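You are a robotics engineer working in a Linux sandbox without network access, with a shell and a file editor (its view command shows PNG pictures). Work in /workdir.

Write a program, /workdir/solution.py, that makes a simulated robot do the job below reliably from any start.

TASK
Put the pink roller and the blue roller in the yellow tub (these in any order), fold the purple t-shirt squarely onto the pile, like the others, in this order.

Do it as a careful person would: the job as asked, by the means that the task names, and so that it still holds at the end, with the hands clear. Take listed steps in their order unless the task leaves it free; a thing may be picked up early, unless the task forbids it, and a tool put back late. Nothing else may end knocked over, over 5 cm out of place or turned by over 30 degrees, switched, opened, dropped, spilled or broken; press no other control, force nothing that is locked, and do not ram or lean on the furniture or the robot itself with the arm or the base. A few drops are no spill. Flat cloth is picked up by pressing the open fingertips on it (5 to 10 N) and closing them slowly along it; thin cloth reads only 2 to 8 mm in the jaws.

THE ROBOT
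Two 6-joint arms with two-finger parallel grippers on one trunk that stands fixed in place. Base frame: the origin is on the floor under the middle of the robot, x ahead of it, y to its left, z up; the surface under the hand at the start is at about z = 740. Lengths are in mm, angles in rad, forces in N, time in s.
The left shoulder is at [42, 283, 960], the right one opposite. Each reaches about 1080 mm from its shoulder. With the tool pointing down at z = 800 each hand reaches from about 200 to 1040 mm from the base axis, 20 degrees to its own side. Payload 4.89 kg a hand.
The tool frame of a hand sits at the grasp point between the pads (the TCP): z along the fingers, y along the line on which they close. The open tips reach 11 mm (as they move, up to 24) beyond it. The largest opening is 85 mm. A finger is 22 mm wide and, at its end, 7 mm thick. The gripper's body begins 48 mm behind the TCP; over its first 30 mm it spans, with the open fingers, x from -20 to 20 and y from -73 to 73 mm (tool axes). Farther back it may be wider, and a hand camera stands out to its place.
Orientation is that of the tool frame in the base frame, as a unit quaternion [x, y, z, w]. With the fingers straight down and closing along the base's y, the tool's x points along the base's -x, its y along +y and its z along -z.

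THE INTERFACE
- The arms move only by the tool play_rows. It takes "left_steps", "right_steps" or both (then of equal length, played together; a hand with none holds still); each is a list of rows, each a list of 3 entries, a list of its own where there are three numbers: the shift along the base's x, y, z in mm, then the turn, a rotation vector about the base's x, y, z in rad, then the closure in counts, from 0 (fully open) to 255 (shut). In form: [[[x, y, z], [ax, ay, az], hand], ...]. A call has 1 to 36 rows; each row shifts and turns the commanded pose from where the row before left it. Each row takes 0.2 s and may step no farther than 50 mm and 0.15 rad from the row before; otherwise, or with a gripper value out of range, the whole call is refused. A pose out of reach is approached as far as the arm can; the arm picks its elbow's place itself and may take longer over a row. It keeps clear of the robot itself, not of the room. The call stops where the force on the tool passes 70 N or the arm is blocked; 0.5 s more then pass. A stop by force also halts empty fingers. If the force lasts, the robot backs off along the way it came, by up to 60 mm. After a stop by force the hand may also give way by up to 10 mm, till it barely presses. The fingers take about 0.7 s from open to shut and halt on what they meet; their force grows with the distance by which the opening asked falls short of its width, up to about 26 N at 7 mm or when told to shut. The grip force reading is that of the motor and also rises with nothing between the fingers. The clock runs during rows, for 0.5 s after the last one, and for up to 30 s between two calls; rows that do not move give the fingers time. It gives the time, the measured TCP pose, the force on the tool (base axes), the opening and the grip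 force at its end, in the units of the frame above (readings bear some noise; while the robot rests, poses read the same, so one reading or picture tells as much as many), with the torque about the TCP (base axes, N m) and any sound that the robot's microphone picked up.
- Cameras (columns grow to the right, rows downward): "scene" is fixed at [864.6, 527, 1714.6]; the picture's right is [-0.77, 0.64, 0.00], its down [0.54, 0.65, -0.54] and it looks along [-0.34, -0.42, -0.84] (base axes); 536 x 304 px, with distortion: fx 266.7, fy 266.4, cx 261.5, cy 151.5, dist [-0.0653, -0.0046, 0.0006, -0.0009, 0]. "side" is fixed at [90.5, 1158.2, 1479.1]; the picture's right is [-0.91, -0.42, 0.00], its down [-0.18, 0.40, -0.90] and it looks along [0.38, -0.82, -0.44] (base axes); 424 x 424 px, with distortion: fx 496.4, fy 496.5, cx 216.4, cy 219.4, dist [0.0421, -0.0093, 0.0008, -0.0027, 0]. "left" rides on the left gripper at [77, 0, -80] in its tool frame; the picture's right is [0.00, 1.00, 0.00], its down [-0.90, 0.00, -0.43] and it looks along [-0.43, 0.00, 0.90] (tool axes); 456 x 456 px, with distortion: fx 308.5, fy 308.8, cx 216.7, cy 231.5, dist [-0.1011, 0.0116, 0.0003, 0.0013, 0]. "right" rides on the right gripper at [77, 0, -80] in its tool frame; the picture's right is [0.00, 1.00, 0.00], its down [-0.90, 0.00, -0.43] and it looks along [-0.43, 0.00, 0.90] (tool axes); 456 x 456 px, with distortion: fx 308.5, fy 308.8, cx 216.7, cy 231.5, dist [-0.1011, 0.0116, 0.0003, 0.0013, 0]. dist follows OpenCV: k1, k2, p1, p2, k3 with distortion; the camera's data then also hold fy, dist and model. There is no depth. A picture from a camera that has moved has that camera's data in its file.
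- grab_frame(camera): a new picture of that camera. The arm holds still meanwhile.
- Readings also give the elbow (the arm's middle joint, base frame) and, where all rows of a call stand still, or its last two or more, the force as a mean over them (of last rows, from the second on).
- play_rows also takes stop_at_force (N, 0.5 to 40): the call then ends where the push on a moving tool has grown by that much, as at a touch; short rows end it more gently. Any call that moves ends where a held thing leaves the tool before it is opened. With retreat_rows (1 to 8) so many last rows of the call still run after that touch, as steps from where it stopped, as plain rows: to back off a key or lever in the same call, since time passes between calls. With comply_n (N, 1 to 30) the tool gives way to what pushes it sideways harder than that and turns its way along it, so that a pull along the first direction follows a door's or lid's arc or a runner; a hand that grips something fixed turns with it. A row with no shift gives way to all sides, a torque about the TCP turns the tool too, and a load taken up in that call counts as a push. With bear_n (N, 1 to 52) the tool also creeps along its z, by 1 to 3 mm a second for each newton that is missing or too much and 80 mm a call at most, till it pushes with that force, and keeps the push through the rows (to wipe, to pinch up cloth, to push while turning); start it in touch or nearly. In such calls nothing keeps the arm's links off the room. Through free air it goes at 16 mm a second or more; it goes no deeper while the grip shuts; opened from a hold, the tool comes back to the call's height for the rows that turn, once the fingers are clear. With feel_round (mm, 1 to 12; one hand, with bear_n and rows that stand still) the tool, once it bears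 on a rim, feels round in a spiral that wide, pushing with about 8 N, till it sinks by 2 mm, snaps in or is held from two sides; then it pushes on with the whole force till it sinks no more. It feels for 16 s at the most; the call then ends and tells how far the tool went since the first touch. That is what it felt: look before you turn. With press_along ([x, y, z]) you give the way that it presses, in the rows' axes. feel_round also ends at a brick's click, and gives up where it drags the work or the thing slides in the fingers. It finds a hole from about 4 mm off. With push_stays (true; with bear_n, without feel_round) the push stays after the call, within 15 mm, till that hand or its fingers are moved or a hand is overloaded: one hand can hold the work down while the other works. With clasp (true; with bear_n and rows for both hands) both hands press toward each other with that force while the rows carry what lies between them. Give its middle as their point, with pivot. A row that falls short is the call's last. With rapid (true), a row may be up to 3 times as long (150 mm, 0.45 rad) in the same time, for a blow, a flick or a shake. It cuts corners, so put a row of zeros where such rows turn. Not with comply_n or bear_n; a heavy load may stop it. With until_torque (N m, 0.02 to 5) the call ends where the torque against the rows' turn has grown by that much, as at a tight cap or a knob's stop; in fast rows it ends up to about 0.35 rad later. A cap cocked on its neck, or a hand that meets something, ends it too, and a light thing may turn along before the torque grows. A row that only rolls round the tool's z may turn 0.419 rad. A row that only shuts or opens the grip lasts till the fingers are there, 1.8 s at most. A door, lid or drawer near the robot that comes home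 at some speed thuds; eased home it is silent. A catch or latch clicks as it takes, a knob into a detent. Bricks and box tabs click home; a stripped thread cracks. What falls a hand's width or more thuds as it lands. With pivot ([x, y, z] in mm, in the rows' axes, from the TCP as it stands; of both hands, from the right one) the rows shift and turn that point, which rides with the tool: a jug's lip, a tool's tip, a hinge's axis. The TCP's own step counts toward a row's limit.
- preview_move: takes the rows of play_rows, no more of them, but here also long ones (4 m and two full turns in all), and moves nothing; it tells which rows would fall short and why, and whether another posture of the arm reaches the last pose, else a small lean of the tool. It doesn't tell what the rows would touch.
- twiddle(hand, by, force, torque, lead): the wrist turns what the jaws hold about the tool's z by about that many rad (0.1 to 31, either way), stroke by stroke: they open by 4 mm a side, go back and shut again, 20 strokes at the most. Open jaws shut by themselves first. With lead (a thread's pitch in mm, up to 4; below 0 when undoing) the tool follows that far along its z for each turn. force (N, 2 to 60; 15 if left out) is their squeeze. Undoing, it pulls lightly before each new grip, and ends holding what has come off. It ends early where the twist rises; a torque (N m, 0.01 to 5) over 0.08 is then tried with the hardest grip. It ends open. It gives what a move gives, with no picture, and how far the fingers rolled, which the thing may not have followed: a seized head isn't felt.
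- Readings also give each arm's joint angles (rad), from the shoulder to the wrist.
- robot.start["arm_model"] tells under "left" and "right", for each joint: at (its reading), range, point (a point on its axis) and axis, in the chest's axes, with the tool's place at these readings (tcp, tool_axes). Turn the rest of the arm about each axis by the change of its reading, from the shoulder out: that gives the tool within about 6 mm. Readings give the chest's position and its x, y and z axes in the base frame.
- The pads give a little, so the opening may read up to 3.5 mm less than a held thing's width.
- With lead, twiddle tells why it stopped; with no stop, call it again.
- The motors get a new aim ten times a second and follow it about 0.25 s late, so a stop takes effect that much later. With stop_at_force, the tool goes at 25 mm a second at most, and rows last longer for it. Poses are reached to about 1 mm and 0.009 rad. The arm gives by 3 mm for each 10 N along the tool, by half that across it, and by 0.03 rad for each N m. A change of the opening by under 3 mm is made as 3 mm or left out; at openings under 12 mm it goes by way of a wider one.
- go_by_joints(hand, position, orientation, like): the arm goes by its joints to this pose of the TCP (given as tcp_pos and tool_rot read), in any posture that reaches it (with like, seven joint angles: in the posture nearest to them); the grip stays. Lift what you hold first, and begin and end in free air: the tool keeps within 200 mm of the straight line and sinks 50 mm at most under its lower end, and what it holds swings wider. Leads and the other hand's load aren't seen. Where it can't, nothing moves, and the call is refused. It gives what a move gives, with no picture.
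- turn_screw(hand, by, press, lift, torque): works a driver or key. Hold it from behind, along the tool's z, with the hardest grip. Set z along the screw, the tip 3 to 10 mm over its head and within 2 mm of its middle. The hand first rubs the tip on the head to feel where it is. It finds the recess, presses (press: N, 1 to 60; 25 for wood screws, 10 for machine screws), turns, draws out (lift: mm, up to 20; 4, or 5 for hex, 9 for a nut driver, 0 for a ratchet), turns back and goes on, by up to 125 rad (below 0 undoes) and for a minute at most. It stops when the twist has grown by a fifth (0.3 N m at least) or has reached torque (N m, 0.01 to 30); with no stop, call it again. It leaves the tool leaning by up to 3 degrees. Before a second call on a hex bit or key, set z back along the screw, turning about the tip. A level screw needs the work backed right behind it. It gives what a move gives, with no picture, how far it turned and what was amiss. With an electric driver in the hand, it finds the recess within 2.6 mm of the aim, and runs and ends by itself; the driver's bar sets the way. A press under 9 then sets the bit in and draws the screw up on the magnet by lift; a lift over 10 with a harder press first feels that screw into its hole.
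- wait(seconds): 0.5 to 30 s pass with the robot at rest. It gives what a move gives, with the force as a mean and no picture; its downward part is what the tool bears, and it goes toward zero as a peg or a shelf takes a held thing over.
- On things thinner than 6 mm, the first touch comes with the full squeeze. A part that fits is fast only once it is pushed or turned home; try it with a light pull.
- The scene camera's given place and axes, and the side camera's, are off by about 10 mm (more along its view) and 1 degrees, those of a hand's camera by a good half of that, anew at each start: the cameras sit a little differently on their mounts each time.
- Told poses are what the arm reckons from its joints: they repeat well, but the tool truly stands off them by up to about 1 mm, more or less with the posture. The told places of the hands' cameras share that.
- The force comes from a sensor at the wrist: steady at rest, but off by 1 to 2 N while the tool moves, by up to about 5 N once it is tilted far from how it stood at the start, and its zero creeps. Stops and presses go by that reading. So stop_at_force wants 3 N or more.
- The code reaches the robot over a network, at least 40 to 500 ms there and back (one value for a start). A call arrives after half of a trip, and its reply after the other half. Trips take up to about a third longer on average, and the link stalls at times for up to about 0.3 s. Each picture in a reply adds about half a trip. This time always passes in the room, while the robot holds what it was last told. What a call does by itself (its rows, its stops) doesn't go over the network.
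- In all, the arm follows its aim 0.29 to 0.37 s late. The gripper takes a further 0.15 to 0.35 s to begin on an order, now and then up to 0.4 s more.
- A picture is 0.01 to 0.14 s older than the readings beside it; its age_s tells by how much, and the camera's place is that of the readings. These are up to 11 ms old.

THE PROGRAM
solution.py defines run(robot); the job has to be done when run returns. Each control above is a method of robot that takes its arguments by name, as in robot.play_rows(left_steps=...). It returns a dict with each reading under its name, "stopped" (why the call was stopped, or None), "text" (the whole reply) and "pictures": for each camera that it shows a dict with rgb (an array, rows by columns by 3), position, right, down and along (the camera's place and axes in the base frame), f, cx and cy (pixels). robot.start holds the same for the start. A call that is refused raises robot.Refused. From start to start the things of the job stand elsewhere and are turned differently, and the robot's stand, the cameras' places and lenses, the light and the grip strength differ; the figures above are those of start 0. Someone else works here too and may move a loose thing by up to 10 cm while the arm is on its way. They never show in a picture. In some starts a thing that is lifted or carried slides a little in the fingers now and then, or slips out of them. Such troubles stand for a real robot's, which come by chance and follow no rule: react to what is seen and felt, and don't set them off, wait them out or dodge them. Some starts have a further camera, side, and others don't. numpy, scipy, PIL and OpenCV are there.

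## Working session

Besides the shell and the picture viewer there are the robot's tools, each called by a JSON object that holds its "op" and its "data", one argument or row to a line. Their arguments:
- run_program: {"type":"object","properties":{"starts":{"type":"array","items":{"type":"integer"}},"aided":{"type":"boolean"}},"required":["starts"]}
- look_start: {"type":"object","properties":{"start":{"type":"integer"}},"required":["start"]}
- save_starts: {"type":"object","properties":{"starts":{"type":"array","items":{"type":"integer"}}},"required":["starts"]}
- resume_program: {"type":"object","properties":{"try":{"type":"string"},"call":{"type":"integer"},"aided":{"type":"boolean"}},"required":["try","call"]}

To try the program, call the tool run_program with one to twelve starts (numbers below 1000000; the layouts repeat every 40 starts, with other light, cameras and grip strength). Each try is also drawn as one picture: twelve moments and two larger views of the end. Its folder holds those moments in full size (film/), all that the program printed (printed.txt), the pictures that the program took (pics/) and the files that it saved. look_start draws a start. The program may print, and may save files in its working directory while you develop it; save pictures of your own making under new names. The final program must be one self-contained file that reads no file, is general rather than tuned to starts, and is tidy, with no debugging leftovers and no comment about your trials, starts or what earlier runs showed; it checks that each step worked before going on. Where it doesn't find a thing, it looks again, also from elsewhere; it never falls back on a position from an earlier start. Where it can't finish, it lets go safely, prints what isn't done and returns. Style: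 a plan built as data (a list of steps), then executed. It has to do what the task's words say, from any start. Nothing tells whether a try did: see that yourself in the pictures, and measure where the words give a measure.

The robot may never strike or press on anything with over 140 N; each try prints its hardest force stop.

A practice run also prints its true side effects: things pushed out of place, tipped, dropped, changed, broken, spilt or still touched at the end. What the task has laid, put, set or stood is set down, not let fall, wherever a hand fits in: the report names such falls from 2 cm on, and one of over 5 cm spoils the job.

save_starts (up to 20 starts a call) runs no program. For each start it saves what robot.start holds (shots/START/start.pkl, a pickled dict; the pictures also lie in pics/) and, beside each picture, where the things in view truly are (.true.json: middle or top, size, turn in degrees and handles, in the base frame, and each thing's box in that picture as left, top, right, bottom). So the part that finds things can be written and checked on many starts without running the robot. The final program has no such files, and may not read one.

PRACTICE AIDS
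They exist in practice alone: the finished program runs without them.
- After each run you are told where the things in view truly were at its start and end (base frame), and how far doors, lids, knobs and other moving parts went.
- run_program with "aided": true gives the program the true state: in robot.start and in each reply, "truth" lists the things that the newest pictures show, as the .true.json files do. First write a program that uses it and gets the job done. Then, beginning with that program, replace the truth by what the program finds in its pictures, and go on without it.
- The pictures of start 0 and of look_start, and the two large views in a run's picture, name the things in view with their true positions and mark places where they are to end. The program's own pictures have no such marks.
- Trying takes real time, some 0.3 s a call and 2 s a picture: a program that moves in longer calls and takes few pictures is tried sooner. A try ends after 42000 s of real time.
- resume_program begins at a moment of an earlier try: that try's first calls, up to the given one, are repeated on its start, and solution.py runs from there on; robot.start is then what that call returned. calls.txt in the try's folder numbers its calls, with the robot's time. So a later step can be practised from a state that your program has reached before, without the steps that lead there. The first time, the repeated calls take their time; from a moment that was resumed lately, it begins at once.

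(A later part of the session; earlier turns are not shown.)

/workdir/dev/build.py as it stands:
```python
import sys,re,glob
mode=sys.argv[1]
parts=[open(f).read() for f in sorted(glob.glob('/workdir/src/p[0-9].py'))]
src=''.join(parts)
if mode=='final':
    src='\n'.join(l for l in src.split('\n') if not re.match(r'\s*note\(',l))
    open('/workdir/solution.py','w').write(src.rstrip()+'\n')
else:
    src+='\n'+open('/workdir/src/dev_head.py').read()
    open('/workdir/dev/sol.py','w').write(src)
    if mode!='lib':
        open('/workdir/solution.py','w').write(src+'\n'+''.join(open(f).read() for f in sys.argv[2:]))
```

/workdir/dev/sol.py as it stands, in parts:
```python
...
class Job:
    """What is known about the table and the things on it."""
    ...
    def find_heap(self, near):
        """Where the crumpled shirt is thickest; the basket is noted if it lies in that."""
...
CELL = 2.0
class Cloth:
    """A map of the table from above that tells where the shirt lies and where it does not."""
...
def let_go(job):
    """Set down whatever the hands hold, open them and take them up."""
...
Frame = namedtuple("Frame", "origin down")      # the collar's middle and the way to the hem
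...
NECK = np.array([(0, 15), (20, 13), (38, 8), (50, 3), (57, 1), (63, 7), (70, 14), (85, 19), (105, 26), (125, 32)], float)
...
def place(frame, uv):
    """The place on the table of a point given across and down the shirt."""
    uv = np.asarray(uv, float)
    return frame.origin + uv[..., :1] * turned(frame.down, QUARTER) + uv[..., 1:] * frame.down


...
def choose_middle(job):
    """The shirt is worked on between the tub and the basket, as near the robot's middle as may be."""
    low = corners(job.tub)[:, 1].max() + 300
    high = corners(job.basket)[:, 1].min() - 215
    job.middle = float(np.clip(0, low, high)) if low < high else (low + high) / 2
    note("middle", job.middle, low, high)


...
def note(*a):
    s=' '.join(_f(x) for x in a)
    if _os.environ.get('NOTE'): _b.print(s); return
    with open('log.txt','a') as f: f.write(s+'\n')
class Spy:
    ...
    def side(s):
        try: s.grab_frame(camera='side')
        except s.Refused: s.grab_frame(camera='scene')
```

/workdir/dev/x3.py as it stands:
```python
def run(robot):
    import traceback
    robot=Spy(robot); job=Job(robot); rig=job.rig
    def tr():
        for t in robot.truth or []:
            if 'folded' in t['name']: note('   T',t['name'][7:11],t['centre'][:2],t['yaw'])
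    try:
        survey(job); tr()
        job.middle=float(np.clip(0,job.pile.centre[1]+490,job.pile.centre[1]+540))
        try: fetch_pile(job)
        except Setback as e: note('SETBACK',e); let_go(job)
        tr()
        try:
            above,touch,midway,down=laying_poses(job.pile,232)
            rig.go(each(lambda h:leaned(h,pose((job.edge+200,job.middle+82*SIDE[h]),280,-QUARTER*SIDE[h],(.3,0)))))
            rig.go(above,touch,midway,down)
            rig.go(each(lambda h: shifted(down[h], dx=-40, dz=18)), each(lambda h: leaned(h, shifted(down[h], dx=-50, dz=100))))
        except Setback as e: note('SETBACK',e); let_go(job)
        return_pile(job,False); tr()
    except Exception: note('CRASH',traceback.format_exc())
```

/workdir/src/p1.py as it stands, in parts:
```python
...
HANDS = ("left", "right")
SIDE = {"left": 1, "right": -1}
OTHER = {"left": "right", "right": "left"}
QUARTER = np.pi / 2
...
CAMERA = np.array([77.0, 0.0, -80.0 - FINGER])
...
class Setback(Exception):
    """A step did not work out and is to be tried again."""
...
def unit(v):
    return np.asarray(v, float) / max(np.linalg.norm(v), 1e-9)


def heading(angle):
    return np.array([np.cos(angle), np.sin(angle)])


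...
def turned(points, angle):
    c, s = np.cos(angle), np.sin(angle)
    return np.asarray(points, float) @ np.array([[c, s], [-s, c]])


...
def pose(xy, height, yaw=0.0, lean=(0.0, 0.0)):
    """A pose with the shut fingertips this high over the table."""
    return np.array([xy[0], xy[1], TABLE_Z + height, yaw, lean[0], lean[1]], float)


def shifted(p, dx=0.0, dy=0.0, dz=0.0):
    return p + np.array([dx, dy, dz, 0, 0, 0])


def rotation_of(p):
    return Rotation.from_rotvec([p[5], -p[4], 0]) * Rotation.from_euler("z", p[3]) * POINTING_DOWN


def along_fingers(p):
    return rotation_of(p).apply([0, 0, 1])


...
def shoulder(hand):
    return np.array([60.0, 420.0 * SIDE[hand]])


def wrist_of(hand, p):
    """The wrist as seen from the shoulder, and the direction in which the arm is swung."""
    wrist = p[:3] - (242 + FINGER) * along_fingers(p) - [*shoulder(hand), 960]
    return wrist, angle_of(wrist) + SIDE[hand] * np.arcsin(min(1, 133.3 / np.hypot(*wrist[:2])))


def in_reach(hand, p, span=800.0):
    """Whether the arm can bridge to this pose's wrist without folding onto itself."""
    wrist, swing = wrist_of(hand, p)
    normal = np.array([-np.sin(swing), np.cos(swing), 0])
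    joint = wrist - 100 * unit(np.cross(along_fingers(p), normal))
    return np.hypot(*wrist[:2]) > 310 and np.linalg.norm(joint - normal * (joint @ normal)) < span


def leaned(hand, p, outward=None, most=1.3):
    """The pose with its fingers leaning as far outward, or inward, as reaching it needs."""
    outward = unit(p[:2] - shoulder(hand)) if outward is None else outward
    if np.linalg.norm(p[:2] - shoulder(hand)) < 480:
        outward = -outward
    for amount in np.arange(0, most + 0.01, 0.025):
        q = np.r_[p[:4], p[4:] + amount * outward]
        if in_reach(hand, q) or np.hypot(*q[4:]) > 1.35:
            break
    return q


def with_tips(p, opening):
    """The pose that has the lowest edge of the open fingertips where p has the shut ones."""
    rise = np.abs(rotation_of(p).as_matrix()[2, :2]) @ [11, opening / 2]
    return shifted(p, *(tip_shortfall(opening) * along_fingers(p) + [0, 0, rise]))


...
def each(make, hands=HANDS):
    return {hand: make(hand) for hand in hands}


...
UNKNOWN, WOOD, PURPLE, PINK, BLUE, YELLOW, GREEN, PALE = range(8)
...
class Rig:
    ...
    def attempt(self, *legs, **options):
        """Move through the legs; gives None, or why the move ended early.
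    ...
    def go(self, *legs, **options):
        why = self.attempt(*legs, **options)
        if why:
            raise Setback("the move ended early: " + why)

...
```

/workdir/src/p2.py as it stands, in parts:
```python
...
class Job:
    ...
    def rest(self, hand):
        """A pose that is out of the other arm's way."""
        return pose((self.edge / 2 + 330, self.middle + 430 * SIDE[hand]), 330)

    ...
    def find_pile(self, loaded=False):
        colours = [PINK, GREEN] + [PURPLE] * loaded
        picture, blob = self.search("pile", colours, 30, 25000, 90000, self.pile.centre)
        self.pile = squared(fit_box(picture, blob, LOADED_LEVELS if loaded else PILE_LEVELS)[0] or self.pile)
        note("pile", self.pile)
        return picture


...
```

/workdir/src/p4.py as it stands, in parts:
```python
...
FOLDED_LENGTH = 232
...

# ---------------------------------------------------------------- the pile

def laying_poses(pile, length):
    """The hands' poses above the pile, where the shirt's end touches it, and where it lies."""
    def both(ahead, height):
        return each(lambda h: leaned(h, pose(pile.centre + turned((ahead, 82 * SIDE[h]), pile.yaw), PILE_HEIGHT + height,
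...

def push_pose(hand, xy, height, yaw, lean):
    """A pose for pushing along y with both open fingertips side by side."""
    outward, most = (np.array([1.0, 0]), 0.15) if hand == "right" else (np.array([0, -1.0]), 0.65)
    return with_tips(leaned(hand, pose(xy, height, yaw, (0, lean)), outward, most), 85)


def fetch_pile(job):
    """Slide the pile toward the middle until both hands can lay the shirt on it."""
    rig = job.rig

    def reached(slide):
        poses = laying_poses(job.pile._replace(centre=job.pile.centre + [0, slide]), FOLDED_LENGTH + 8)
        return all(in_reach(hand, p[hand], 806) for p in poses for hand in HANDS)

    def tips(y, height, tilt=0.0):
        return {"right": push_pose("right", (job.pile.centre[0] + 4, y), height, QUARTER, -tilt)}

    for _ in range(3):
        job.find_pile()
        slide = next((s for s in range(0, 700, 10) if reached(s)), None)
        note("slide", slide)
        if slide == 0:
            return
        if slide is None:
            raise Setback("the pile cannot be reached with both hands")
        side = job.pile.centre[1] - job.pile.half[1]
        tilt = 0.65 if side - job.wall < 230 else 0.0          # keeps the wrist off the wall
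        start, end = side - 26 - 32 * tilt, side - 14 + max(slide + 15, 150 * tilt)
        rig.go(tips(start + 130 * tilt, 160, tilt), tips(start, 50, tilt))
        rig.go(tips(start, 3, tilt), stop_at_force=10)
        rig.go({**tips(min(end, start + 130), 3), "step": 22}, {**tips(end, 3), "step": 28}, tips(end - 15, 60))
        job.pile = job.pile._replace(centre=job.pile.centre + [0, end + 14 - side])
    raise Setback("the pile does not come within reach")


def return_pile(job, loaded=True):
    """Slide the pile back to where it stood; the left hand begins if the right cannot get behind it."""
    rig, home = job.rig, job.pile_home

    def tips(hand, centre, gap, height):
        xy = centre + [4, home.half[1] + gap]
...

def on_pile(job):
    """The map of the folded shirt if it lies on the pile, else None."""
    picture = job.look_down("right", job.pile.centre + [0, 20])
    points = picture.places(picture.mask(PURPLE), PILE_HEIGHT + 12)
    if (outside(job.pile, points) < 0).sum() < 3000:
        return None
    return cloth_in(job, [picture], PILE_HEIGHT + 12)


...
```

```bash
cd /workdir && python3 - <<'E'
import re
p=open('src/p1.py').read()
old=p[p.index('def in_reach('):p.index('def leaned(')]
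new='''def forearm_end(hand, p):
    """Where the forearm ends, as seen from the shoulder."""
    wrist, swing = wrist_of(hand, p)
    normal = np.array([-np.sin(swing), np.cos(swing), 0])
    joint = wrist - 100 * unit(np.cross(along_fingers(p), normal))
    return joint - normal * (joint @ normal)


def in_reach(hand, p, span=800.0):
    """Whether the arm can bridge to this pose's wrist without folding onto itself."""
    return np.hypot(*wrist_of(hand, p)[0][:2]) > 310 and np.linalg.norm(forearm_end(hand, p)) < span


def off_wall(p, wall):
    """Whether the right arm keeps clear of a wall at this y."""
    return shoulder("right")[1] + forearm_end("right", p)[1] > wall + 85


'''
open('src/p1.py','w').write(p.replace(old,new))
p=open('src/p2.py').read()
p=p.replace("return pose((self.edge / 2 + 330, self.middle + 430 * SIDE[hand]), 330)","return pose((self.edge / 2 + 330, max(self.middle + 430 * SIDE[hand], self.wall + 200)), 330)")
open('src/p2.py','w').write(p)
p=open('src/p4.py').read()
old=p[p.index('def push_pose('):p.index('def on_pile(')]
new='''def push_pose(hand, xy, height, yaw, lean):
    """A pose for pushing the pile's side at xy with both open fingertips side by side."""
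    xy = (np.clip(885, xy[0] - 20, xy[0] + 4), xy[1])
    outward, most = (np.array([1.0, 0]), 0.15) if hand == "right" else (np.array([0, -1.0]), 0.5)
    return with_tips(leaned(hand, pose(xy, height, yaw, (0, lean)), outward, most), 85)


def fetch_pile(job):
    """Slide the pile toward the middle until both hands can lay the shirt on it."""
    rig = job.rig

    def reached(slide):
        pile = job.pile._replace(centre=job.pile.centre + [0, slide])
        return pile.centre[1] > shoulder("right")[1] + 10 and all(
            in_reach(hand, p[hand], 806) and off_wall(p["right"], job.wall)
            for p in laying_poses(pile, FOLDED_LENGTH + 8) for hand in HANDS)

    def behind(slide, height):
        for tilt in np.arange(0, 0.66, 0.05):
            xy = job.pile.centre + [0, slide - job.pile.half[1] - 15 - 36 * tilt]
            p = push_pose("right", xy, height, QUARTER - SIDE_SLANT, -tilt)
            if off_wall(p, job.wall):
                break
        return {"right": p}

    for _ in range(3):
        job.find_pile()
        slide = next((s for s in range(0, 700, 10) if reached(s)), None)
        note("slide", slide)
        if slide == 0:
            return
        if slide is None:
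            raise Setback("the pile cannot be reached with both hands")
        slide += 15
        rig.go(behind(70, 160), behind(-10, 50))
        rig.go(behind(-10, 3), stop_at_force=10)
        rig.go(*[{**behind(s, 3), "step": 27} for s in np.linspace(0, slide, 2 + slide // 50)], behind(slide - 15, 60))
        job.pile = job.pile._replace(centre=job.pile.centre + [0, slide])
    raise Setback("the pile does not come within reach")


def return_pile(job, loaded=True):
    """Slide the pile back to where it stood; the left hand begins if the right cannot get behind it."""
    rig, home = job.rig, job.pile_home

    def behind(hand, centre, height):
        xy = centre + [0, home.half[1] + 12]
        poses = [push_pose(hand, xy, height, QUARTER * SIDE[hand] + SIDE_SLANT, lean) for lean in (-0.2, -0.1)]
        return poses[0] if in_reach(hand, poses[0]) or hand == "left" else poses[1]

    for _ in range(5):
        job.find_pile(loaded)
        centre = job.pile.centre
        if centre[1] - home.centre[1] < 20:
            break
        start = centre + [0, 28]
        hand = "right" if in_reach("right", behind("right", start, 50), 804) else "left"
        goal = home.centre if hand == "right" else centre - [0, 80]
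        rig.go({hand: leaned(hand, behind(hand, start, 130)), OTHER[hand]: job.rest(OTHER[hand])}, {hand: behind(hand, start, 50)})
        rig.go({hand: behind(hand, start, 3)}, stop_at_force=10)
        rig.attempt(*[{hand: behind(hand, spot, 3), "step": 25} for spot in np.linspace(centre, goal, 5)])
        rig.go({hand: leaned(hand, shifted(rig.aim[hand], dy=15))}, {hand: leaned(hand, shifted(rig.aim[hand], dy=25, dz=90))})
        job.pile = job.pile._replace(centre=goal)
    if np.linalg.norm(job.pile.centre - home.centre) > 40:
        raise Setback("the pile is not back in its place")


'''
p=p.replace(old,new).replace('''# ---------------------------------------------------------------- the pile
''','''# ---------------------------------------------------------------- the pile

SIDE_SLANT = 0.08       # a folded shirt's sides are not quite parallel

''')
open('src/p4.py','w').write(p)
E
python3 dev/build.py dev dev/x3.py && python3 dev/mock.py runs/017_start27 2>&1 | tail -15
```

```text
#30 t=29.2 rows=5 real=7 l:[601 339 1094] F[0 0 0] o=85.0 r:[891 -493 1066] F[0 0 0] o=85.0  
#31 picture right
pile ([1020 -628] 0.0328 [197 106])
slide None
SETBACK the pile cannot be reached with both hands
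#32 t=29.400000000000002 rows=1 real=8 l:[601 339 1094] F[0 0 0] o=85.0 r:[891 -493 1066] F[0 0 0] o=85.0  
#33 t=29.600000000000005 rows=1 real=8 l:[601 339 1094] F[0 0 0] o=85.0 r:[891 -493 1066] F[0 0 0] o=85.0  
#34 t=32.00000000000001 rows=12 real=8 l:[735 -9 1043] F[0 0 0] o=85.0 r:[735 -173 1043] F[0 0 0] o=85.0  
#35 t=36.800000000000004 rows=24 real=8 l:[911 -541 808] F[0 0 0] o=85.0 r:[922 -713 817] F[0 0 0] o=85.0  
#36 t=37.6 rows=4 real=8 l:[860 -538 902] F[0 0 0] o=85.0 r:[872 -713 917] F[0 0 0] o=85.0  
#37 t=42.00000000000001 rows=22 real=8 l:[601 339 1094] F[0 0 0] o=85.0 r:[944 -493 1080] F[0 0 0] o=85.0  
#38 picture right
#39 t=42.6 rows=3 real=8 l:[601 339 1094] F[0 0 0] o=85.0 r:[905 -493 1066] F[0 0 0] o=85.0  
#40 picture right
pile ([945 -631] 0.0345 [122 106])
```

{"op": "run_program", "data": {
  "starts": [36,4,21,34,3,37,31,26,27],
  "aided": true
}}

```text
start 36: the program ran to its end; ended at 72 s after 38 calls; force stops 0; side effects: none; picture: runs/018_start36/film.png
truly, at the start (base frame, mm): pink roller middle [427.0, -172.0, 756.0], turned 173.0 degrees; roller tub top [349.0, -368.0, 744.0], turned -110.0 degrees; blue roller middle [355.0, -212.0, 756.0], turned 39.0 degrees; purple pyjama t-shirt middle [603.0, 422.0, 770.0], its own corners (two of the hem, then the upper outer ends) [[706.0, 380.0, 746.0], [558.0, 324.0, 746.0], [593.0, 361.0, 759.0], [671.0, 468.0, 745.0]], the middle of its top edge [524.0, 424.0, 745.0], 22% lying open; white laundry basket middle [607.0, 403.0, 770.0], turned 12.0 degrees; folded pink t-shirt middle [578.0, -481.0, 771.0], turned -89.0 degrees; folded green t-shirt middle [586.0, -476.0, 750.0], turned -91.0 degrees
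truly, at the end (base frame, mm): pink roller middle [427.0, -172.0, 756.0], turned 173.0 degrees; roller tub top [349.0, -368.0, 744.0], turned -110.0 degrees; blue roller middle [355.0, -212.0, 756.0], turned 39.0 degrees; purple pyjama t-shirt middle [603.0, 422.0, 770.0], its own corners (two of the hem, then the upper outer ends) [[706.0, 380.0, 746.0], [558.0, 324.0, 746.0], [593.0, 361.0, 759.0], [671.0, 468.0, 745.0]], the middle of its top edge [524.0, 424.0, 745.0], 22% lying open; folded pink t-shirt middle [585.0, -475.0, 771.0], turned -90.0 degrees; folded green t-shirt middle [588.0, -479.0, 750.0], turned -90.0 degrees; white laundry basket middle [607.0, 403.0, 770.0], turned 12.0 degrees; yellow tub middle [349.0, -368.0, 765.0], turned -110.0 degrees; white globe bulb middle [598.0, 664.0, 777.0], turned 90.0 degrees; grey bulb tray middle [518.0, 697.0, 751.0], turned -90.0 degrees

start 4: the program ran to its end; ended at 54 s after 32 calls; force stops 0; side effects: none; picture: runs/018_start4/film.png
truly, at the start (base frame, mm): pink roller middle [361.0, -221.0, 756.0], turned 16.0 degrees; blue roller middle [341.0, -334.0, 756.0], turned -32.0 degrees; purple pyjama t-shirt middle [594.0, 336.0, 770.0], its own corners (two of the hem, then the upper outer ends) [[684.0, 269.0, 746.0], [526.0, 253.0, 746.0], [569.0, 280.0, 759.0], [672.0, 363.0, 745.0]], the middle of its top edge [520.0, 359.0, 745.0], 22% lying open; folded pink t-shirt middle [578.0, -581.0, 771.0], turned -89.0 degrees; folded green t-shirt middle [586.0, -576.0, 750.0], turned -91.0 degrees; white laundry basket middle [593.0, 317.0, 770.0], turned -4.0 degrees; yellow tub middle [369.0, -515.0, 765.0], turned -88.0 degrees
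truly, at the end (base frame, mm): pink roller middle [361.0, -221.0, 756.0], turned 16.0 degrees; blue roller middle [341.0, -334.0, 756.0], turned -32.0 degrees; purple pyjama t-shirt middle [594.0, 336.0, 770.0], its own corners (two of the hem, then the upper outer ends) [[684.0, 269.0, 746.0], [526.0, 253.0, 746.0], [569.0, 280.0, 759.0], [672.0, 363.0, 745.0]], the middle of its top edge [520.0, 359.0, 745.0], 22% lying open; folded pink t-shirt middle [578.0, -581.0, 771.0], turned -89.0 degrees; folded green t-shirt middle [586.0, -576.0, 750.0], turned -91.0 degrees; white laundry basket middle [593.0, 317.0, 770.0], turned -4.0 degrees; white globe bulb middle [598.0, 564.0, 777.0], turned 90.0 degrees; yellow tub middle [369.0, -515.0, 765.0], turned -88.0 degrees; grey bulb tray middle [518.0, 597.0, 751.0], turned -90.0 degrees

start 21: the program ran to its end; ended at 67 s after 38 calls; force stops 0; side effects: none; picture: runs/018_start21/film.png
truly, at the start (base frame, mm): pink roller middle [484.0, -149.0, 756.0], turned -166.0 degrees; roller tub top [376.0, -348.0, 744.0], turned -81.0 degrees; blue roller middle [476.0, -69.0, 756.0], turned 101.0 degrees; purple pyjama t-shirt middle [611.0, 468.0, 770.0], its own corners (two of the hem, then the upper outer ends) [[721.0, 451.0, 746.0], [589.0, 363.0, 746.0], [615.0, 407.0, 759.0], [667.0, 528.0, 745.0]], the middle of its top edge [534.0, 454.0, 745.0], 22% lying open; white laundry basket middle [619.0, 451.0, 770.0], turned 24.0 degrees; folded pink t-shirt middle [628.0, -431.0, 771.0], turned -89.0 degrees; folded green t-shirt middle [636.0, -426.0, 750.0], turned -91.0 degrees
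truly, at the end (base frame, mm): pink roller middle [484.0, -149.0, 756.0], turned -166.0 degrees; blue roller middle [476.0, -69.0, 756.0], turned 101.0 degrees; purple pyjama t-shirt middle [611.0, 468.0, 770.0], its own corners (two of the hem, then the upper outer ends) [[721.0, 451.0, 746.0], [589.0, 363.0, 746.0], [615.0, 407.0, 759.0], [667.0, 528.0, 745.0]], the middle of its top edge [534.0, 454.0, 745.0], 22% lying open; folded pink t-shirt middle [636.0, -429.0, 771.0], turned -90.0 degrees; folded green t-shirt middle [637.0, -434.0, 750.0], turned -90.0 degrees; white laundry basket middle [619.0, 451.0, 770.0], turned 24.0 degrees; white globe bulb middle [488.0, 714.0, 777.0], turned 90.0 degrees; yellow tub middle [376.0, -348.0, 765.0], turned -81.0 degrees; white globe bulb middle [488.0, 780.0, 777.0], turned 90.0 degrees; white globe bulb middle [648.0, 714.0, 777.0], turned 90.0 degrees; grey bulb tray middle [568.0, 747.0, 751.0], turned -90.0 degrees

start 34: the program ran to its end; ended at 51 s after 32 calls; force stops 0; side effects: none; picture: runs/018_start34/film.png
truly, at the start (base frame, mm): pink roller middle [535.0, -377.0, 756.0], turned 11.0 degrees; roller tub top [407.0, -627.0, 744.0], turned -102.0 degrees; blue roller middle [466.0, -380.0, 756.0], turned -145.0 degrees; purple pyjama t-shirt middle [718.0, 260.0, 770.0], its own corners (two of the hem, then the upper outer ends) [[813.0, 200.0, 746.0], [657.0, 171.0, 746.0], [698.0, 201.0, 759.0], [793.0, 293.0, 745.0]], the middle of its top edge [641.0, 276.0, 745.0], 22% lying open; yellow tub middle [407.0, -627.0, 765.0], turned -102.0 degrees; white laundry basket middle [718.0, 241.0, 770.0], turned 2.0 degrees; folded pink t-shirt middle [678.0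, -681.0, 771.0], turned -89.0 degrees; folded green t-shirt middle [687.0, -676.0, 750.0], turned -91.0 degrees
truly, at the end (base frame, mm): pink roller middle [535.0, -377.0, 756.0], turned 11.0 degrees; roller tub top [407.0, -627.0, 744.0], turned -102.0 degrees; blue roller middle [466.0, -380.0, 756.0], turned -145.0 degrees; purple pyjama t-shirt middle [718.0, 260.0, 770.0], its own corners (two of the hem, then the upper outer ends) [[813.0, 200.0, 746.0], [657.0, 171.0, 746.0], [698.0, 201.0, 759.0], [793.0, 293.0, 745.0]], the middle of its top edge [641.0, 276.0, 745.0], 22% lying open; folded pink t-shirt middle [678.0, -681.0, 771.0], turned -89.0 degrees; folded green t-shirt middle [687.0, -676.0, 750.0], turned -91.0 degrees; white globe bulb middle [538.0, 464.0, 777.0], turned 90.0 degrees; white globe bulb middle [618.0, 464.0, 777.0], turned 90.0 degrees; white globe bulb middle [538.0, 530.0, 777.0], turned 90.0 degrees; white globe bulb middle [618.0, 530.0, 777.0], turned 90.0 degrees; white laundry basket middle [718.0, 241.0, 770.0], turned 2.0 degrees; white globe bulb middle [698.0, 464.0, 777.0], turned 90.0 degrees; grey bulb tray middle [618.0, 497.0, 751.0], turned -90.0 degrees; yellow tub middle [407.0, -627.0, 765.0], turned -102.0 degrees

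start 3: the program ran to its end; ended at 60 s after 38 calls; force stops 0; side effects: none; picture: runs/018_start3/film.png
truly, at the start (base frame, mm): pink roller middle [458.0, -119.0, 756.0], turned -16.0 degrees; roller tub top [417.0, -435.0, 744.0], turned -129.0 degrees; blue roller middle [539.0, -253.0, 756.0], turned 13.0 degrees; purple pyjama t-shirt middle [688.0, 423.0, 770.0], its own corners (two of the hem, then the upper outer ends) [[790.0, 379.0, 746.0], [641.0, 326.0, 746.0], [676.0, 362.0, 759.0], [757.0, 467.0, 745.0]], the middle of its top edge [609.0, 428.0, 745.0], 22% lying open; white laundry basket middle [691.0, 404.0, 770.0], turned 10.0 degrees; folded pink t-shirt middle [678.0, -481.0, 771.0], turned -89.0 degrees; folded green t-shirt middle [686.0, -476.0, 750.0], turned -91.0 degrees; yellow tub middle [417.0, -435.0, 765.0], turned -129.0 degrees; white globe bulb middle [618.0, 664.0, 777.0], turned 90.0 degrees; white globe bulb middle [698.0, 664.0, 777.0], turned 90.0 degrees; white globe bulb middle [538.0, 664.0, 777.0], turned 90.0 degrees
truly, at the end (base frame, mm): pink roller middle [458.0, -119.0, 756.0], turned -16.0 degrees; roller tub top [417.0, -435.0, 744.0], turned -129.0 degrees; blue roller middle [539.0, -253.0, 756.0], turned 13.0 degrees; purple pyjama t-shirt middle [688.0, 423.0, 770.0], its own corners (two of the hem, then the upper outer ends) [[790.0, 379.0, 746.0], [641.0, 326.0, 746.0], [676.0, 362.0, 759.0], [757.0, 467.0, 745.0]], the middle of its top edge [609.0, 428.0, 745.0], 22% lying open; folded pink t-shirt middle [686.0, -477.0, 771.0], turned -90.0 degrees; folded green t-shirt middle [688.0, -481.0, 750.0], turned -90.0 degrees; white globe bulb middle [538.0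, 664.0, 777.0], turned 90.0 degrees; white laundry basket middle [691.0, 404.0, 770.0], turned 10.0 degrees; white globe bulb middle [618.0, 664.0, 777.0], turned 90.0 degrees; white globe bulb middle [538.0, 730.0, 777.0], turned 90.0 degrees; yellow tub middle [417.0, -435.0, 765.0], turned -129.0 degrees; white globe bulb middle [698.0, 664.0, 777.0], turned 90.0 degrees; white globe bulb middle [618.0, 730.0, 777.0], turned 90.0 degrees

start 37: the program ran to its end; ended at 75 s after 38 calls; force stops 0; side effects: none; picture: runs/018_start37/film.png
truly, at the start (base frame, mm): pink roller middle [700.0, -100.0, 756.0], turned 41.0 degrees; roller tub top [589.0, -359.0, 744.0], turned -76.0 degrees; blue roller middle [634.0, -109.0, 756.0], turned 148.0 degrees; purple pyjama t-shirt middle [781.0, 507.0, 770.0], its own corners (two of the hem, then the upper outer ends) [[873.0, 444.0, 746.0], [717.0, 421.0, 746.0], [759.0, 450.0, 759.0], [858.0, 537.0, 745.0]], the middle of its top edge [706.0, 527.0, 745.0], 22% lying open; white laundry basket middle [781.0, 488.0, 770.0], turned -1.0 degrees; yellow tub middle [589.0, -359.0, 765.0], turned -76.0 degrees; white globe bulb middle [688.0, 714.0, 777.0], turned 90.0 degrees; white globe bulb middle [768.0, 714.0, 777.0], turned 90.0 degrees; white globe bulb middle [848.0, 714.0, 777.0], turned 90.0 degrees; grey bulb tray middle [768.0, 747.0, 751.0], turned -90.0 degrees; folded pink t-shirt middle [828.0, -431.0, 771.0], turned -89.0 degrees; folded green t-shirt middle [836.0, -426.0, 750.0], turned -91.0 degrees
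truly, at the end (base frame, mm): pink roller middle [700.0, -100.0, 756.0], turned 41.0 degrees; roller tub top [589.0, -359.0, 744.0], turned -76.0 degrees; blue roller middle [634.0, -109.0, 756.0], turned 148.0 degrees; purple pyjama t-shirt middle [781.0, 507.0, 770.0], its own corners (two of the hem, then the upper outer ends) [[873.0, 444.0, 746.0], [717.0, 421.0, 746.0], [759.0, 450.0, 759.0], [858.0, 537.0, 745.0]], the middle of its top edge [706.0, 527.0, 745.0], 22% lying open; folded pink t-shirt middle [837.0, -427.0, 771.0], turned -89.0 degrees; folded green t-shirt middle [837.0, -431.0, 750.0], turned -90.0 degrees; yellow tub middle [589.0, -359.0, 765.0], turned -76.0 degrees; white globe bulb middle [688.0, 714.0, 777.0], turned 90.0 degrees; white laundry basket middle [781.0, 488.0, 770.0], turned -1.0 degrees; white globe bulb middle [768.0, 714.0, 777.0], turned 90.0 degrees

start 31: the program ran to its end; ended at 79 s after 43 calls; force stops 0; side effects: none; picture: runs/018_start31/film.png
truly, at the start (base frame, mm): pink roller middle [642.0, -224.0, 756.0], turned 8.0 degrees; roller tub top [601.0, -536.0, 744.0], turned -68.0 degrees; blue roller middle [728.0, -357.0, 756.0], turned 149.0 degrees; purple pyjama t-shirt middle [881.0, 332.0, 770.0], its own corners (two of the hem, then the upper outer ends) [[987.0, 297.0, 746.0], [843.0, 231.0, 746.0], [875.0, 270.0, 759.0], [945.0, 382.0, 745.0]], the middle of its top edge [802.0, 329.0, 745.0], 22% lying open; yellow tub middle [601.0, -536.0, 765.0], turned -68.0 degrees; folded pink t-shirt middle [878.0, -580.0, 771.0], turned -89.0 degrees; white laundry basket middle [886.0, 314.0, 770.0], turned 16.0 degrees; folded green t-shirt middle [887.0, -576.0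, 750.0], turned -91.0 degrees
truly, at the end (base frame, mm): pink roller middle [642.0, -224.0, 756.0], turned 8.0 degrees; roller tub top [601.0, -536.0, 744.0], turned -68.0 degrees; blue roller middle [728.0, -357.0, 756.0], turned 149.0 degrees; purple pyjama t-shirt middle [881.0, 332.0, 770.0], its own corners (two of the hem, then the upper outer ends) [[987.0, 297.0, 746.0], [843.0, 231.0, 746.0], [875.0, 270.0, 759.0], [945.0, 382.0, 745.0]], the middle of its top edge [802.0, 329.0, 745.0], 22% lying open; folded pink t-shirt middle [891.0, -574.0, 771.0], turned -90.0 degrees; folded green t-shirt middle [895.0, -578.0, 750.0], turned -90.0 degrees; white globe bulb middle [738.0, 564.0, 777.0], turned 90.0 degrees; yellow tub middle [601.0, -536.0, 765.0], turned -68.0 degrees; white globe bulb middle [738.0, 630.0, 777.0], turned 90.0 degrees; white globe bulb middle [818.0, 564.0, 777.0], turned 90.0 degrees

start 26: the program ran to its end; ended at 98 s after 50 calls; force stops 0; side effects: none; picture: runs/018_start26/film.png
truly, at the start (base frame, mm): pink roller middle [721.0, -170.0, 756.0], turned -176.0 degrees; roller tub top [705.0, -420.0, 744.0], turned -88.0 degrees; blue roller middle [688.0, -289.0, 756.0], turned -4.0 degrees; purple pyjama t-shirt middle [912.0, 382.0, 770.0], its own corners (two of the hem, then the upper outer ends) [[1003.0, 318.0, 746.0], [846.0, 298.0, 746.0], [888.0, 325.0, 759.0], [989.0, 411.0, 745.0]], the middle of its top edge [836.0, 403.0, 745.0], 22% lying open; yellow tub middle [705.0, -420.0, 765.0], turned -88.0 degrees
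truly, at the end (base frame, mm): pink roller middle [721.0, -170.0, 756.0], turned -176.0 degrees; roller tub top [705.0, -420.0, 744.0], turned -88.0 degrees; blue roller middle [688.0, -289.0, 756.0], turned -4.0 degrees; purple pyjama t-shirt middle [912.0, 382.0, 770.0], its own corners (two of the hem, then the upper outer ends) [[1003.0, 318.0, 746.0], [846.0, 298.0, 746.0], [888.0, 325.0, 759.0], [989.0, 411.0, 745.0]], the middle of its top edge [836.0, 403.0, 745.0], 22% lying open; folded pink t-shirt middle [934.0, -523.0, 771.0], turned -89.0 degrees; folded green t-shirt middle [937.0, -527.0, 750.0], turned -90.0 degrees; yellow tub middle [705.0, -420.0, 765.0], turned -88.0 degrees; white globe bulb middle [788.0, 614.0, 777.0], turned 90.0 degrees

start 27: the program ran to its end; ended at 90 s after 44 calls; force stops 0; side effects: none; picture: runs/018_start27/film.png
truly, at the start (base frame, mm): pink roller middle [702.0, -270.0, 756.0], turned 174.0 degrees; roller tub top [682.0, -600.0, 744.0], turned -81.0 degrees; blue roller middle [748.0, -358.0, 756.0], turned 158.0 degrees; purple pyjama t-shirt middle [911.0, 274.0, 770.0], its own corners (two of the hem, then the upper outer ends) [[981.0, 187.0, 746.0], [824.0, 210.0, 746.0], [873.0, 225.0, 759.0], [993.0, 281.0, 745.0]], the middle of its top edge [844.0, 314.0, 745.0], 22% lying open; yellow tub middle [682.0, -600.0, 765.0], turned -81.0 degrees
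truly, at the end (base frame, mm): pink roller middle [702.0, -270.0, 756.0], turned 174.0 degrees; roller tub top [682.0, -600.0, 744.0], turned -81.0 degrees; blue roller middle [748.0, -358.0, 756.0], turned 158.0 degrees; purple pyjama t-shirt middle [911.0, 274.0, 770.0], its own corners (two of the hem, then the upper outer ends) [[981.0, 187.0, 746.0], [824.0, 210.0, 746.0], [873.0, 225.0, 759.0], [993.0, 281.0, 745.0]], the middle of its top edge [844.0, 314.0, 745.0], 22% lying open; folded pink t-shirt middle [932.0, -628.0, 771.0], turned -90.0 degrees; folded green t-shirt middle [936.0, -633.0, 750.0], turned -90.0 degrees; yellow tub middle [682.0, -600.0, 765.0], turned -81.0 degrees; white globe bulb middle [788.0, 514.0, 777.0], turned 90.0 degrees; white globe bulb middle [788.0, 580.0, 777.0], turned 90.0 degrees; white globe bulb middle [868.0, 514.0, 777.0], turned 90.0 degrees
```

```bash
cd /workdir && for s in 36 21 3 37 31 26 27; do echo "=== $s"; grep -v "TRUTH\|picture\|calibrated" runs/018_start$s/log.txt | grep "SETB\|CRASH\|stopped\|reach\|slide\|edge\|pile" | cut -c1-330; done;  for s in 4 34; do echo "=== $s"; grep -v "TRUTH\|picture\|calibrated" runs/018_start$s/log.txt | tail -n +10 | cut -c1-330; done
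```

```text
=== 36
pile ([573 -482] -0.00628 [114 102])
edge 194 wall -644 tub ([349 -363] 1.22 [81 56]) rollers {3:[424 -166] 4:[350 -210]} shirt ([582 405] -0.674 [122 106])
pile ([574 -482] -0.00706 [114 102])
slide 100
pile ([579 -366] -0.0641 [114 105])
slide 0
pile ([579 -366] -0.0677 [114 105])
pile ([581 -476] -0.0164 [114 102])
=== 21
pile ([627 -435] -0.00518 [115 102])
edge 245 wall -598 tub ([376 -347] -1.43 [79 58]) rollers {3:[484 -143] 4:[476 -64]} shirt ([600 454] -0.988 [129 100])
pile ([627 -434] -0.0036 [115 103])
slide 120
pile ([633 -298] -0.0704 [115 108])
slide 0
pile ([633 -299] -0.0717 [115 107])
pile ([635 -433] -0.0169 [115 103])
=== 3
pile ([675 -483] -0.00647 [114 102])
edge 296 wall -648 tub ([422 -430] 0.889 [86 56]) rollers {3:[456 -113] 4:[537 -251]} shirt ([665 408] -0.699 [127 104])
pile ([675 -483] -0.00765 [114 102])
slide 110
pile ([681 -357] -0.0699 [115 106])
slide 0
pile ([681 -356] -0.0697 [114 106])
pile ([683 -478] -0.0178 [114 102])
=== 37
pile ([825 -433] -0.0152 [113 102])
edge 448 wall -596 tub ([590 -357] -1.34 [78 57]) rollers {3:[700 -97] 4:[639 -104]} shirt ([773 497] -1.21 [133 95])
pile ([826 -433] -0.0154 [113 102])
slide 150
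pile ([834 -262] -0.0759 [113 107])
slide 0
pile ([834 -261] -0.0744 [113 107])
pile ([834 -429] -0.013 [113 101])
=== 31
pile ([878 -584] -0.0138 [115 104])
edge 499 wall -755 tub ([603 -534] -1.2 [88 66]) rollers {3:[642 -228] 4:[732 -357]} shirt ([869 322] -0.915 [124 95])
pile ([878 -584] -0.0123 [115 104])
slide 370
pile ([885 -198] -0.0891 [115 104])
slide 10
pile ([885 -172] -0.0798 [115 105])
slide 0
pile ([885 -171] -0.0825 [115 104])
pile ([891 -577] -0.0339 [115 104])
=== 26
pile ([927 -533] -0.00673 [115 104])
edge 547 wall -700 tub ([705 -417] -1.55 [84 58]) rollers {3:[724 -165] 4:[687 -293]} shirt ([890 369] -0.853 [123 102])
pile ([927 -533] -0.00733 [115 104])
slide 410
pile ([931 -110] -0.0526 [113 104])
slide 0
pile ([931 -110] -0.0521 [113 104])
pile ([934 -181] -0.0262 [114 104])
#41 t=76.3 rows=6 real=62 l:[913 -94 762] F[1.1 3.3 2.8] o=85.1   left hand out of reach, approached as far as the arm can: row 4 (row 4: joint 3 at its end (1 is at the shoulder); short by 6.0 mm and 0.0 rad)
pile ([933 -207] -0.0313 [115 104])
pile ([933 -525] 0.00631 [114 104])
=== 27
pile ([927 -634] -0.00574 [110 101])
edge 549 wall -794 tub ([685 -581] -1.41 [92 58]) rollers {3:[698 -270] 4:[744 -356]} shirt ([897 266] -1.54 [125 90])
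pile ([927 -634] -0.00581 [110 101])
slide 510
pile ([930 -108] -0.0386 [109 100])
slide 0
pile ([930 -108] -0.0363 [109 101])
pile ([931 -186] -0.0235 [109 101])
pile ([931 -632] -0.012 [110 100])
=== 4
   T pink (578 -581) -89
   T gree (586 -576) -91
#21 t=28.0 rows=2 real=25 l:[428 384 1093] F[-0.7 0.8 0.5] o=85.3 r:[638 -534 1048] F[-0.9 0.2 0.1] o=85.3  
pile ([575 -585] -0.00543 [116 103])
slide 180
#23 t=32.7 rows=16 real=28 r:[579 -724 811] F[2.6 13 5] o=85.3  
#24 t=34.1 rows=2 real=29 r:[579 -724 804] F[3.6 -0.5 -2.5] o=85.3 {stop_at_force:10} stopped in row 1 (right hand): the force on the tool changed by as muc
SETBACK the move ended early: stopped in row 1 (right hand): the force on the tool changed by as much as was asked; the commanded pose now lies on the row's line, as far along as the tool got
#25 t=35.2 rows=1 real=30 l:[428 385 1094] F[-0.6 -0.3 -0.1] o=85.3 r:[579 -724 805] F[3.8 0 -2.6] o=85.3  
#26 t=36.6 rows=2 real=31 l:[428 384 1094] F[-0.2 -0.3 -0.3] o=85.3 r:[579 -724 890] F[3.4 -0.3 -3.1] o=85.3  
   T pink (578 -581) -89
   T gree (586 -576) -91
#27 t=40.5 rows=15 real=33 l:[389 36 1042] F[-0.3 1.5 -1.3] o=85.3 r:[390 -127 1043] F[1.5 0.1 -0.7] o=85.3  
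#28 t=45.0 rows=21 real=36 l:[645 -450 1040] F[-0.4 2.6 -2.5] o=85.3 r:[652 -628 1048] F[2.5 0.9 -0.8] o=85.3   left hand out of reach, approached as far as the arm can: row 13 (row 13: joint 3 at its end (1 is at the shoulder); short by 6.0 mm and 0.0 rad)
SETBACK the move ended early: out of reach
#29 t=47.0 rows=1 real=38 l:[645 -450 1040] F[-0.1 2.6 -2.1] o=85.3 r:[652 -629 1048] F[2.2 1 -1.1] o=85.3  
#30 t=48.3 rows=2 real=39 l:[643 -447 1036] F[-0.1 2.8 -2.7] o=85.3 r:[652 -629 1048] F[2.5 0.8 -0.8] o=85.3  
#31 t=53.4 rows=21 real=42 l:[428 384 1094] F[0 -0.9 0] o=85.3 r:[638 -537 1048] F[-0.5 0 -0.2] o=85.3  
pile ([576 -585] -0.00631 [116 103])
   T pink (578 -581) -89
   T gree (586 -576) -91
=== 34
   T pink (678 -681) -89
   T gree (687 -676) -91
#21 t=28.5 rows=5 real=24 l:[478 286 1093] F[0.4 0.6 0.9] o=85.1 r:[737 -627 1049] F[0.1 0.2 -0.4] o=85.1  
pile ([675 -683] -0.00684 [111 99])
slide 280
#23 t=33.1 rows=16 real=28 r:[679 -817 810] F[0.6 8.8 4.8] o=85.1  
#24 t=34.6 rows=2 real=29 r:[678 -818 802] F[1 0.2 -0.7] o=85.1 {stop_at_force:10} stopped in row 1 (right hand): the force on the tool changed by as muc
SETBACK the move ended early: stopped in row 1 (right hand): the force on the tool changed by as much as was asked; the commanded pose now lies on the row's line, as far along as the tool got
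#25 t=35.6 rows=1 real=29 l:[478 287 1093] F[0.2 0.1 0.8] o=85.1 r:[678 -817 802] F[1 0 -0.2] o=85.1  
#26 t=36.9 rows=2 real=30 l:[478 286 1093] F[0 0 0] o=85.1 r:[679 -817 891] F[1 0 -0.9] o=85.1  
   T pink (678 -681) -89
   T gree (687 -676) -91
#27 t=40.8 rows=15 real=33 l:[488 -61 1042] F[-0.4 0.3 0.7] o=85.1 r:[489 -224 1043] F[0.3 -0.4 0] o=85.1  
#28 t=44.0 rows=21 real=35 l:[668 -406 1041] F[-1 -1 0.6] o=85.1 r:[691 -612 1047] F[0.2 0.1 0.3] o=85.1   left hand out of reach, approached as far as the arm can: row 10 (row 10: joint 3 at its end (1 is at the shoulder); short by 40.0 mm and 0.052 rad)
SETBACK the move ended early: out of reach
#29 t=45.1 rows=1 real=35 l:[668 -406 1041] F[-1 -1 0.3] o=85.1 r:[691 -612 1047] F[0.1 0.1 0.2] o=85.1  
#30 t=46.1 rows=1 real=36 l:[667 -404 1040] F[-0.5 -1.4 0.8] o=85.1 r:[691 -612 1047] F[0.3 0.3 0.1] o=85.1  
#31 t=50.6 rows=17 real=39 l:[477 287 1094] F[0.8 0.3 0.9] o=85.1 r:[738 -627 1048] F[0.2 -0.3 -0.3] o=85.1  
pile ([675 -684] -0.00488 [111 99])
   T pink (678 -681) -89
   T gree (687 -676) -91
```

```bash
cd /workdir && python3 - <<'E'
p=open('src/p1.py').read()
old=p[p.index('def off_wall('):p.index('def leaned(')]
new='''def off_wall(p, wall):
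    """Whether the right forearm and camera keep clear of a wall at this y."""
    return (shoulder("right")[1] + forearm_end("right", p)[1] > wall + 85
            and p[1] + rotation_of(p).apply(CAMERA)[1] > wall + 30)


'''
open('src/p1.py','w').write(p.replace(old,new))
p=open('src/p4.py').read()
p=p.replace("SIDE_SLANT = 0.08 ","SIDE_SLANT = 0.065")
p=p.replace("centre - [0, 80]","centre - [0, 88]")
open('src/p4.py','w').write(p)
E
cat > dev/x4.py <<'E'
def fake(job,frame,poly):
    c=Cloth.__new__(Cloth); low=(job.edge-60,job.middle-640); high=(job.edge+700,job.middle+560)
    c.low=np.array(low,float); c.grid=np.stack(np.meshgrid(*[np.arange(a,b,CELL) for a,b in zip(low,high)],indexing='ij'),-1)
    m=np.zeros(c.grid.shape[:2],np.uint8)
    cv2.fillPoly(m,[np.round((place(frame,np.array(poly,float))-c.low)/CELL)[:,::-1].astype(np.int32)],1)
    c.mask=m>0; c.known=np.ones_like(c.mask); c.motif=np.zeros_like(c.mask); c.points=c.grid[c.mask]; c.area=len(c.points)*4
    c.depth=CELL*(ndimage.distance_transform_edt(c.mask)-ndimage.distance_transform_edt(~c.mask)); return c
def half(st):
    top=[tuple(p) for p in NECK[:-1]]
    if st==0: return top+[(170,45),(275,100),(235,190),(170,165),(170,475)]
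    if st==1: return top+[(108,28),(110,215),(170,440),(170,475)]
    return top+[(108,28),(108,475)]
def shape(r,l): return [(-u,v) for u,v in half(r)][::-1]+half(l)
def run(robot):
    import traceback
    global look_at_shirt,on_pile,hem_ahead,check_hold
    robot=Spy(robot); job=Job(robot); rig=job.rig
    def tr():
        for t in robot.truth or []:
            if 'folded' in t['name']: note('   T',t['name'][7:11],t['centre'][:2],t['yaw'])
    def step(f,*a):
        note('STEP',f.__name__,a)
        try: f(job,*a)
        except Setback as e: note('SETBACK',f.__name__,e); rig.attempt({"jaws":each(lambda h:45)}); let_go(job)
        except Exception: note('CRASH',traceback.format_exc())
    step(survey); step(put_roller,PINK); step(put_roller,BLUE)
    job.find_heap(job.basket.centre); choose_middle(job)
    near=float(np.interp(job.edge,[450,550],[62,40]))
    f0=Frame(np.array([job.edge+near-40,job.middle]),np.array([1.,0]))
    hem=min(f0.origin[0]+475,max(job.edge+238,740)) if f0.origin[0]+475-max(job.edge+238,740)>60 else f0.origin[0]+475
    box=[(-108,-232),(108,-232),(108,0),(-108,0)]; fb=Frame(np.array([hem,job.middle]),np.array([1.,0]))
    fr=Frame(f0.origin+[100,40],heading(.25))
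    seq=[(fr,shape(0,0)),(f0,shape(0,0)),(f0,shape(0,0)),(f0,shape(1,0)),(f0,shape(2,0)),(f0,shape(2,0)),(f0,shape(2,1)),(f0,shape(2,2)),(f0,shape(2,2)),(fb,box),(fb,box)]
    real=look_at_shirt
    def look(job,distances=(130,390),height=4):
        try: real(job,distances,height)
        except Spoilt: pass
        return fake(job,*(seq.pop(0) if len(seq)>1 else seq[0]))
    look_at_shirt=look
    check_hold=lambda rig,hands:None
    hem_ahead=lambda job,frame,e:e
    n=[0]
    def onp(job):
        n[0]+=1
        return None if n[0]==1 else fake(job,Frame(job.pile.centre+turned((119,2),job.pile.yaw),heading(job.pile.yaw)),box)
    on_pile=onp
    step(spread_out); job.frame,job.length=f0,475
    del seq[:len(seq)-9]; step(fold_side,-1)
    del seq[:len(seq)-6]; step(fold_side,1)
    del seq[:len(seq)-3]; step(fold_in_half)
    del seq[:len(seq)-1]; step(fetch_pile); tr(); step(lay_on_pile); step(return_pile,False); tr(); step(check_all)
E
python3 dev/build.py dev dev/x4.py && cat dev/mock.py && python3 dev/mock.py runs/016_start67 2>&1 | grep -v "picture\|^#" | tail -60
```

```text
# kinematic stand-in for the robot, to catch slips of the pen; shows stored pictures
import sys,os; os.environ['NOTE']='1'; sys.path[:0]=['/workdir','/workdir/dev']
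import solution as S, numpy as np, pickle, glob
from cam import load,rays
import cv2
from scipy.spatial.transform import Rotation as R
class Mock:
    class Refused(Exception): pass
    def __init__(s,d):
        s.start=pickle.load(open('/workdir/shots/3/start.pkl','rb')); s.st={k:v for k,v in s.start.items() if k!='pictures'}
        s.P={h:[load(f[:-4]) for f in sorted(glob.glob(f'{d}/pics/*{h}.png'))] for h in S.HANDS}
    def play_rows(s,left_steps=None,right_steps=None,**kw):
        for h,rows in (('left',left_steps),('right',right_steps)):
            for d,a,g in rows or []:
                assert len(rows)<=36 and np.linalg.norm(d)<=50 and np.linalg.norm(a)<=.15,(d,a)
                s.st[h+'_tcp_pos']=np.array(s.st[h+'_tcp_pos'])+d; s.st[h+'_tool_rot']=(R.from_rotvec(a)*R.from_quat(s.st[h+'_tool_rot'])).as_quat()
                s.st[h+'_opening']=85*(1-g/255) if g<255 else (33 if 766<s.st[h+'_tcp_pos'][2]<769 else 3)
                s.st[h+'_ft_force']=[0,0,max(0,(766-s.st[h+'_tcp_pos'][2])/.3)]
            if rows: s.st['t']+=len(rows)*.2/(2 if left_steps and right_steps else 1)
        return dict(s.st,text='')
    def grab_frame(s,camera):
        from cam import proj
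        c=dict(s.P[camera][0]); Rt=R.from_quat(s.st[camera+'_tool_rot'])
        c.update(position=s.st[camera+'_tcp_pos']+Rt.apply([77,0,-80]),right=Rt.apply([0,1,0]),down=Rt.apply([-.9025,0,-.4307]),along=Rt.apply([-.4307,0,.9025]))
        px=np.stack(np.meshgrid(np.arange(456),np.arange(456)),-1).reshape(-1,2); r=rays(c,px); W=c['position']+r*((750-c['position'][2])/np.minimum(r[:,2:],-.05))
        im=np.zeros((456,456,3),'u1')
        for p in [s.P[h][k] for k in (1,4,2) for h in S.HANDS]:
            q=proj(p,W).reshape(456,456,2).astype('f4'); ok=(q[...,0]>0)&(q[...,0]<455)&(q[...,1]>0)&(q[...,1]<285)
            im[ok]=cv2.remap(p['rgb'],q[...,0],q[...,1],1)[ok]
        c['rgb']=im
        return dict(s.st,pictures={camera:c})
S.run(Mock(sys.argv[1]))
STEP survey ()
calibrated [0.0161 -0.0205 0.0292 -0.00949 -0.0207 -0.00894] 1746
calibrated [-0.00125 -0.0205 0.00801 -0.0377 0.00695 -0.00497] 960
SETBACK survey the pile is not to be seen
STEP put_roller (3)
tub ([678 -575] 0.161 [54 47])
CRASH Traceback (most recent call last):
  File "/workdir/solution.py", line 1381, in step
    try: f(job,*a)
         ~^^^^^^^^
  File "/workdir/solution.py", line 612, in put_roller
    pick_roller(job, colour)
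    ~~~~~~~~~~~^^^^^^^^^^^^^
  File "/workdir/solution.py", line 582, in pick_roller
                                                                             ~~~~~~~~~~~^^^^^^^^
KeyError: 3

STEP put_roller (4)
tub ([688 -626] 0.161 [54 98])
CRASH Traceback (most recent call last):
  File "/workdir/solution.py", line 1381, in step
    try: f(job,*a)
         ~^^^^^^^^
  File "/workdir/solution.py", line 612, in put_roller
    pick_roller(job, colour)
    ~~~~~~~~~~~^^^^^^^^^^^^^
  File "/workdir/solution.py", line 582, in pick_roller
                                                                             ~~~~~~~~~~~^^^^^^^^
KeyError: 4

Traceback (most recent call last):
  File "/workdir/dev/mock.py", line 32, in <module>
    S.run(Mock(sys.argv[1]))
    ~~~~~^^^^^^^^^^^^^^^^^^^
  File "/workdir/solution.py", line 1385, in run
    job.find_heap(job.basket.centre); choose_middle(job)
                  ^^^^^^^^^^^^^^^^^
AttributeError: 'NoneType' object has no attribute 'centre'
```

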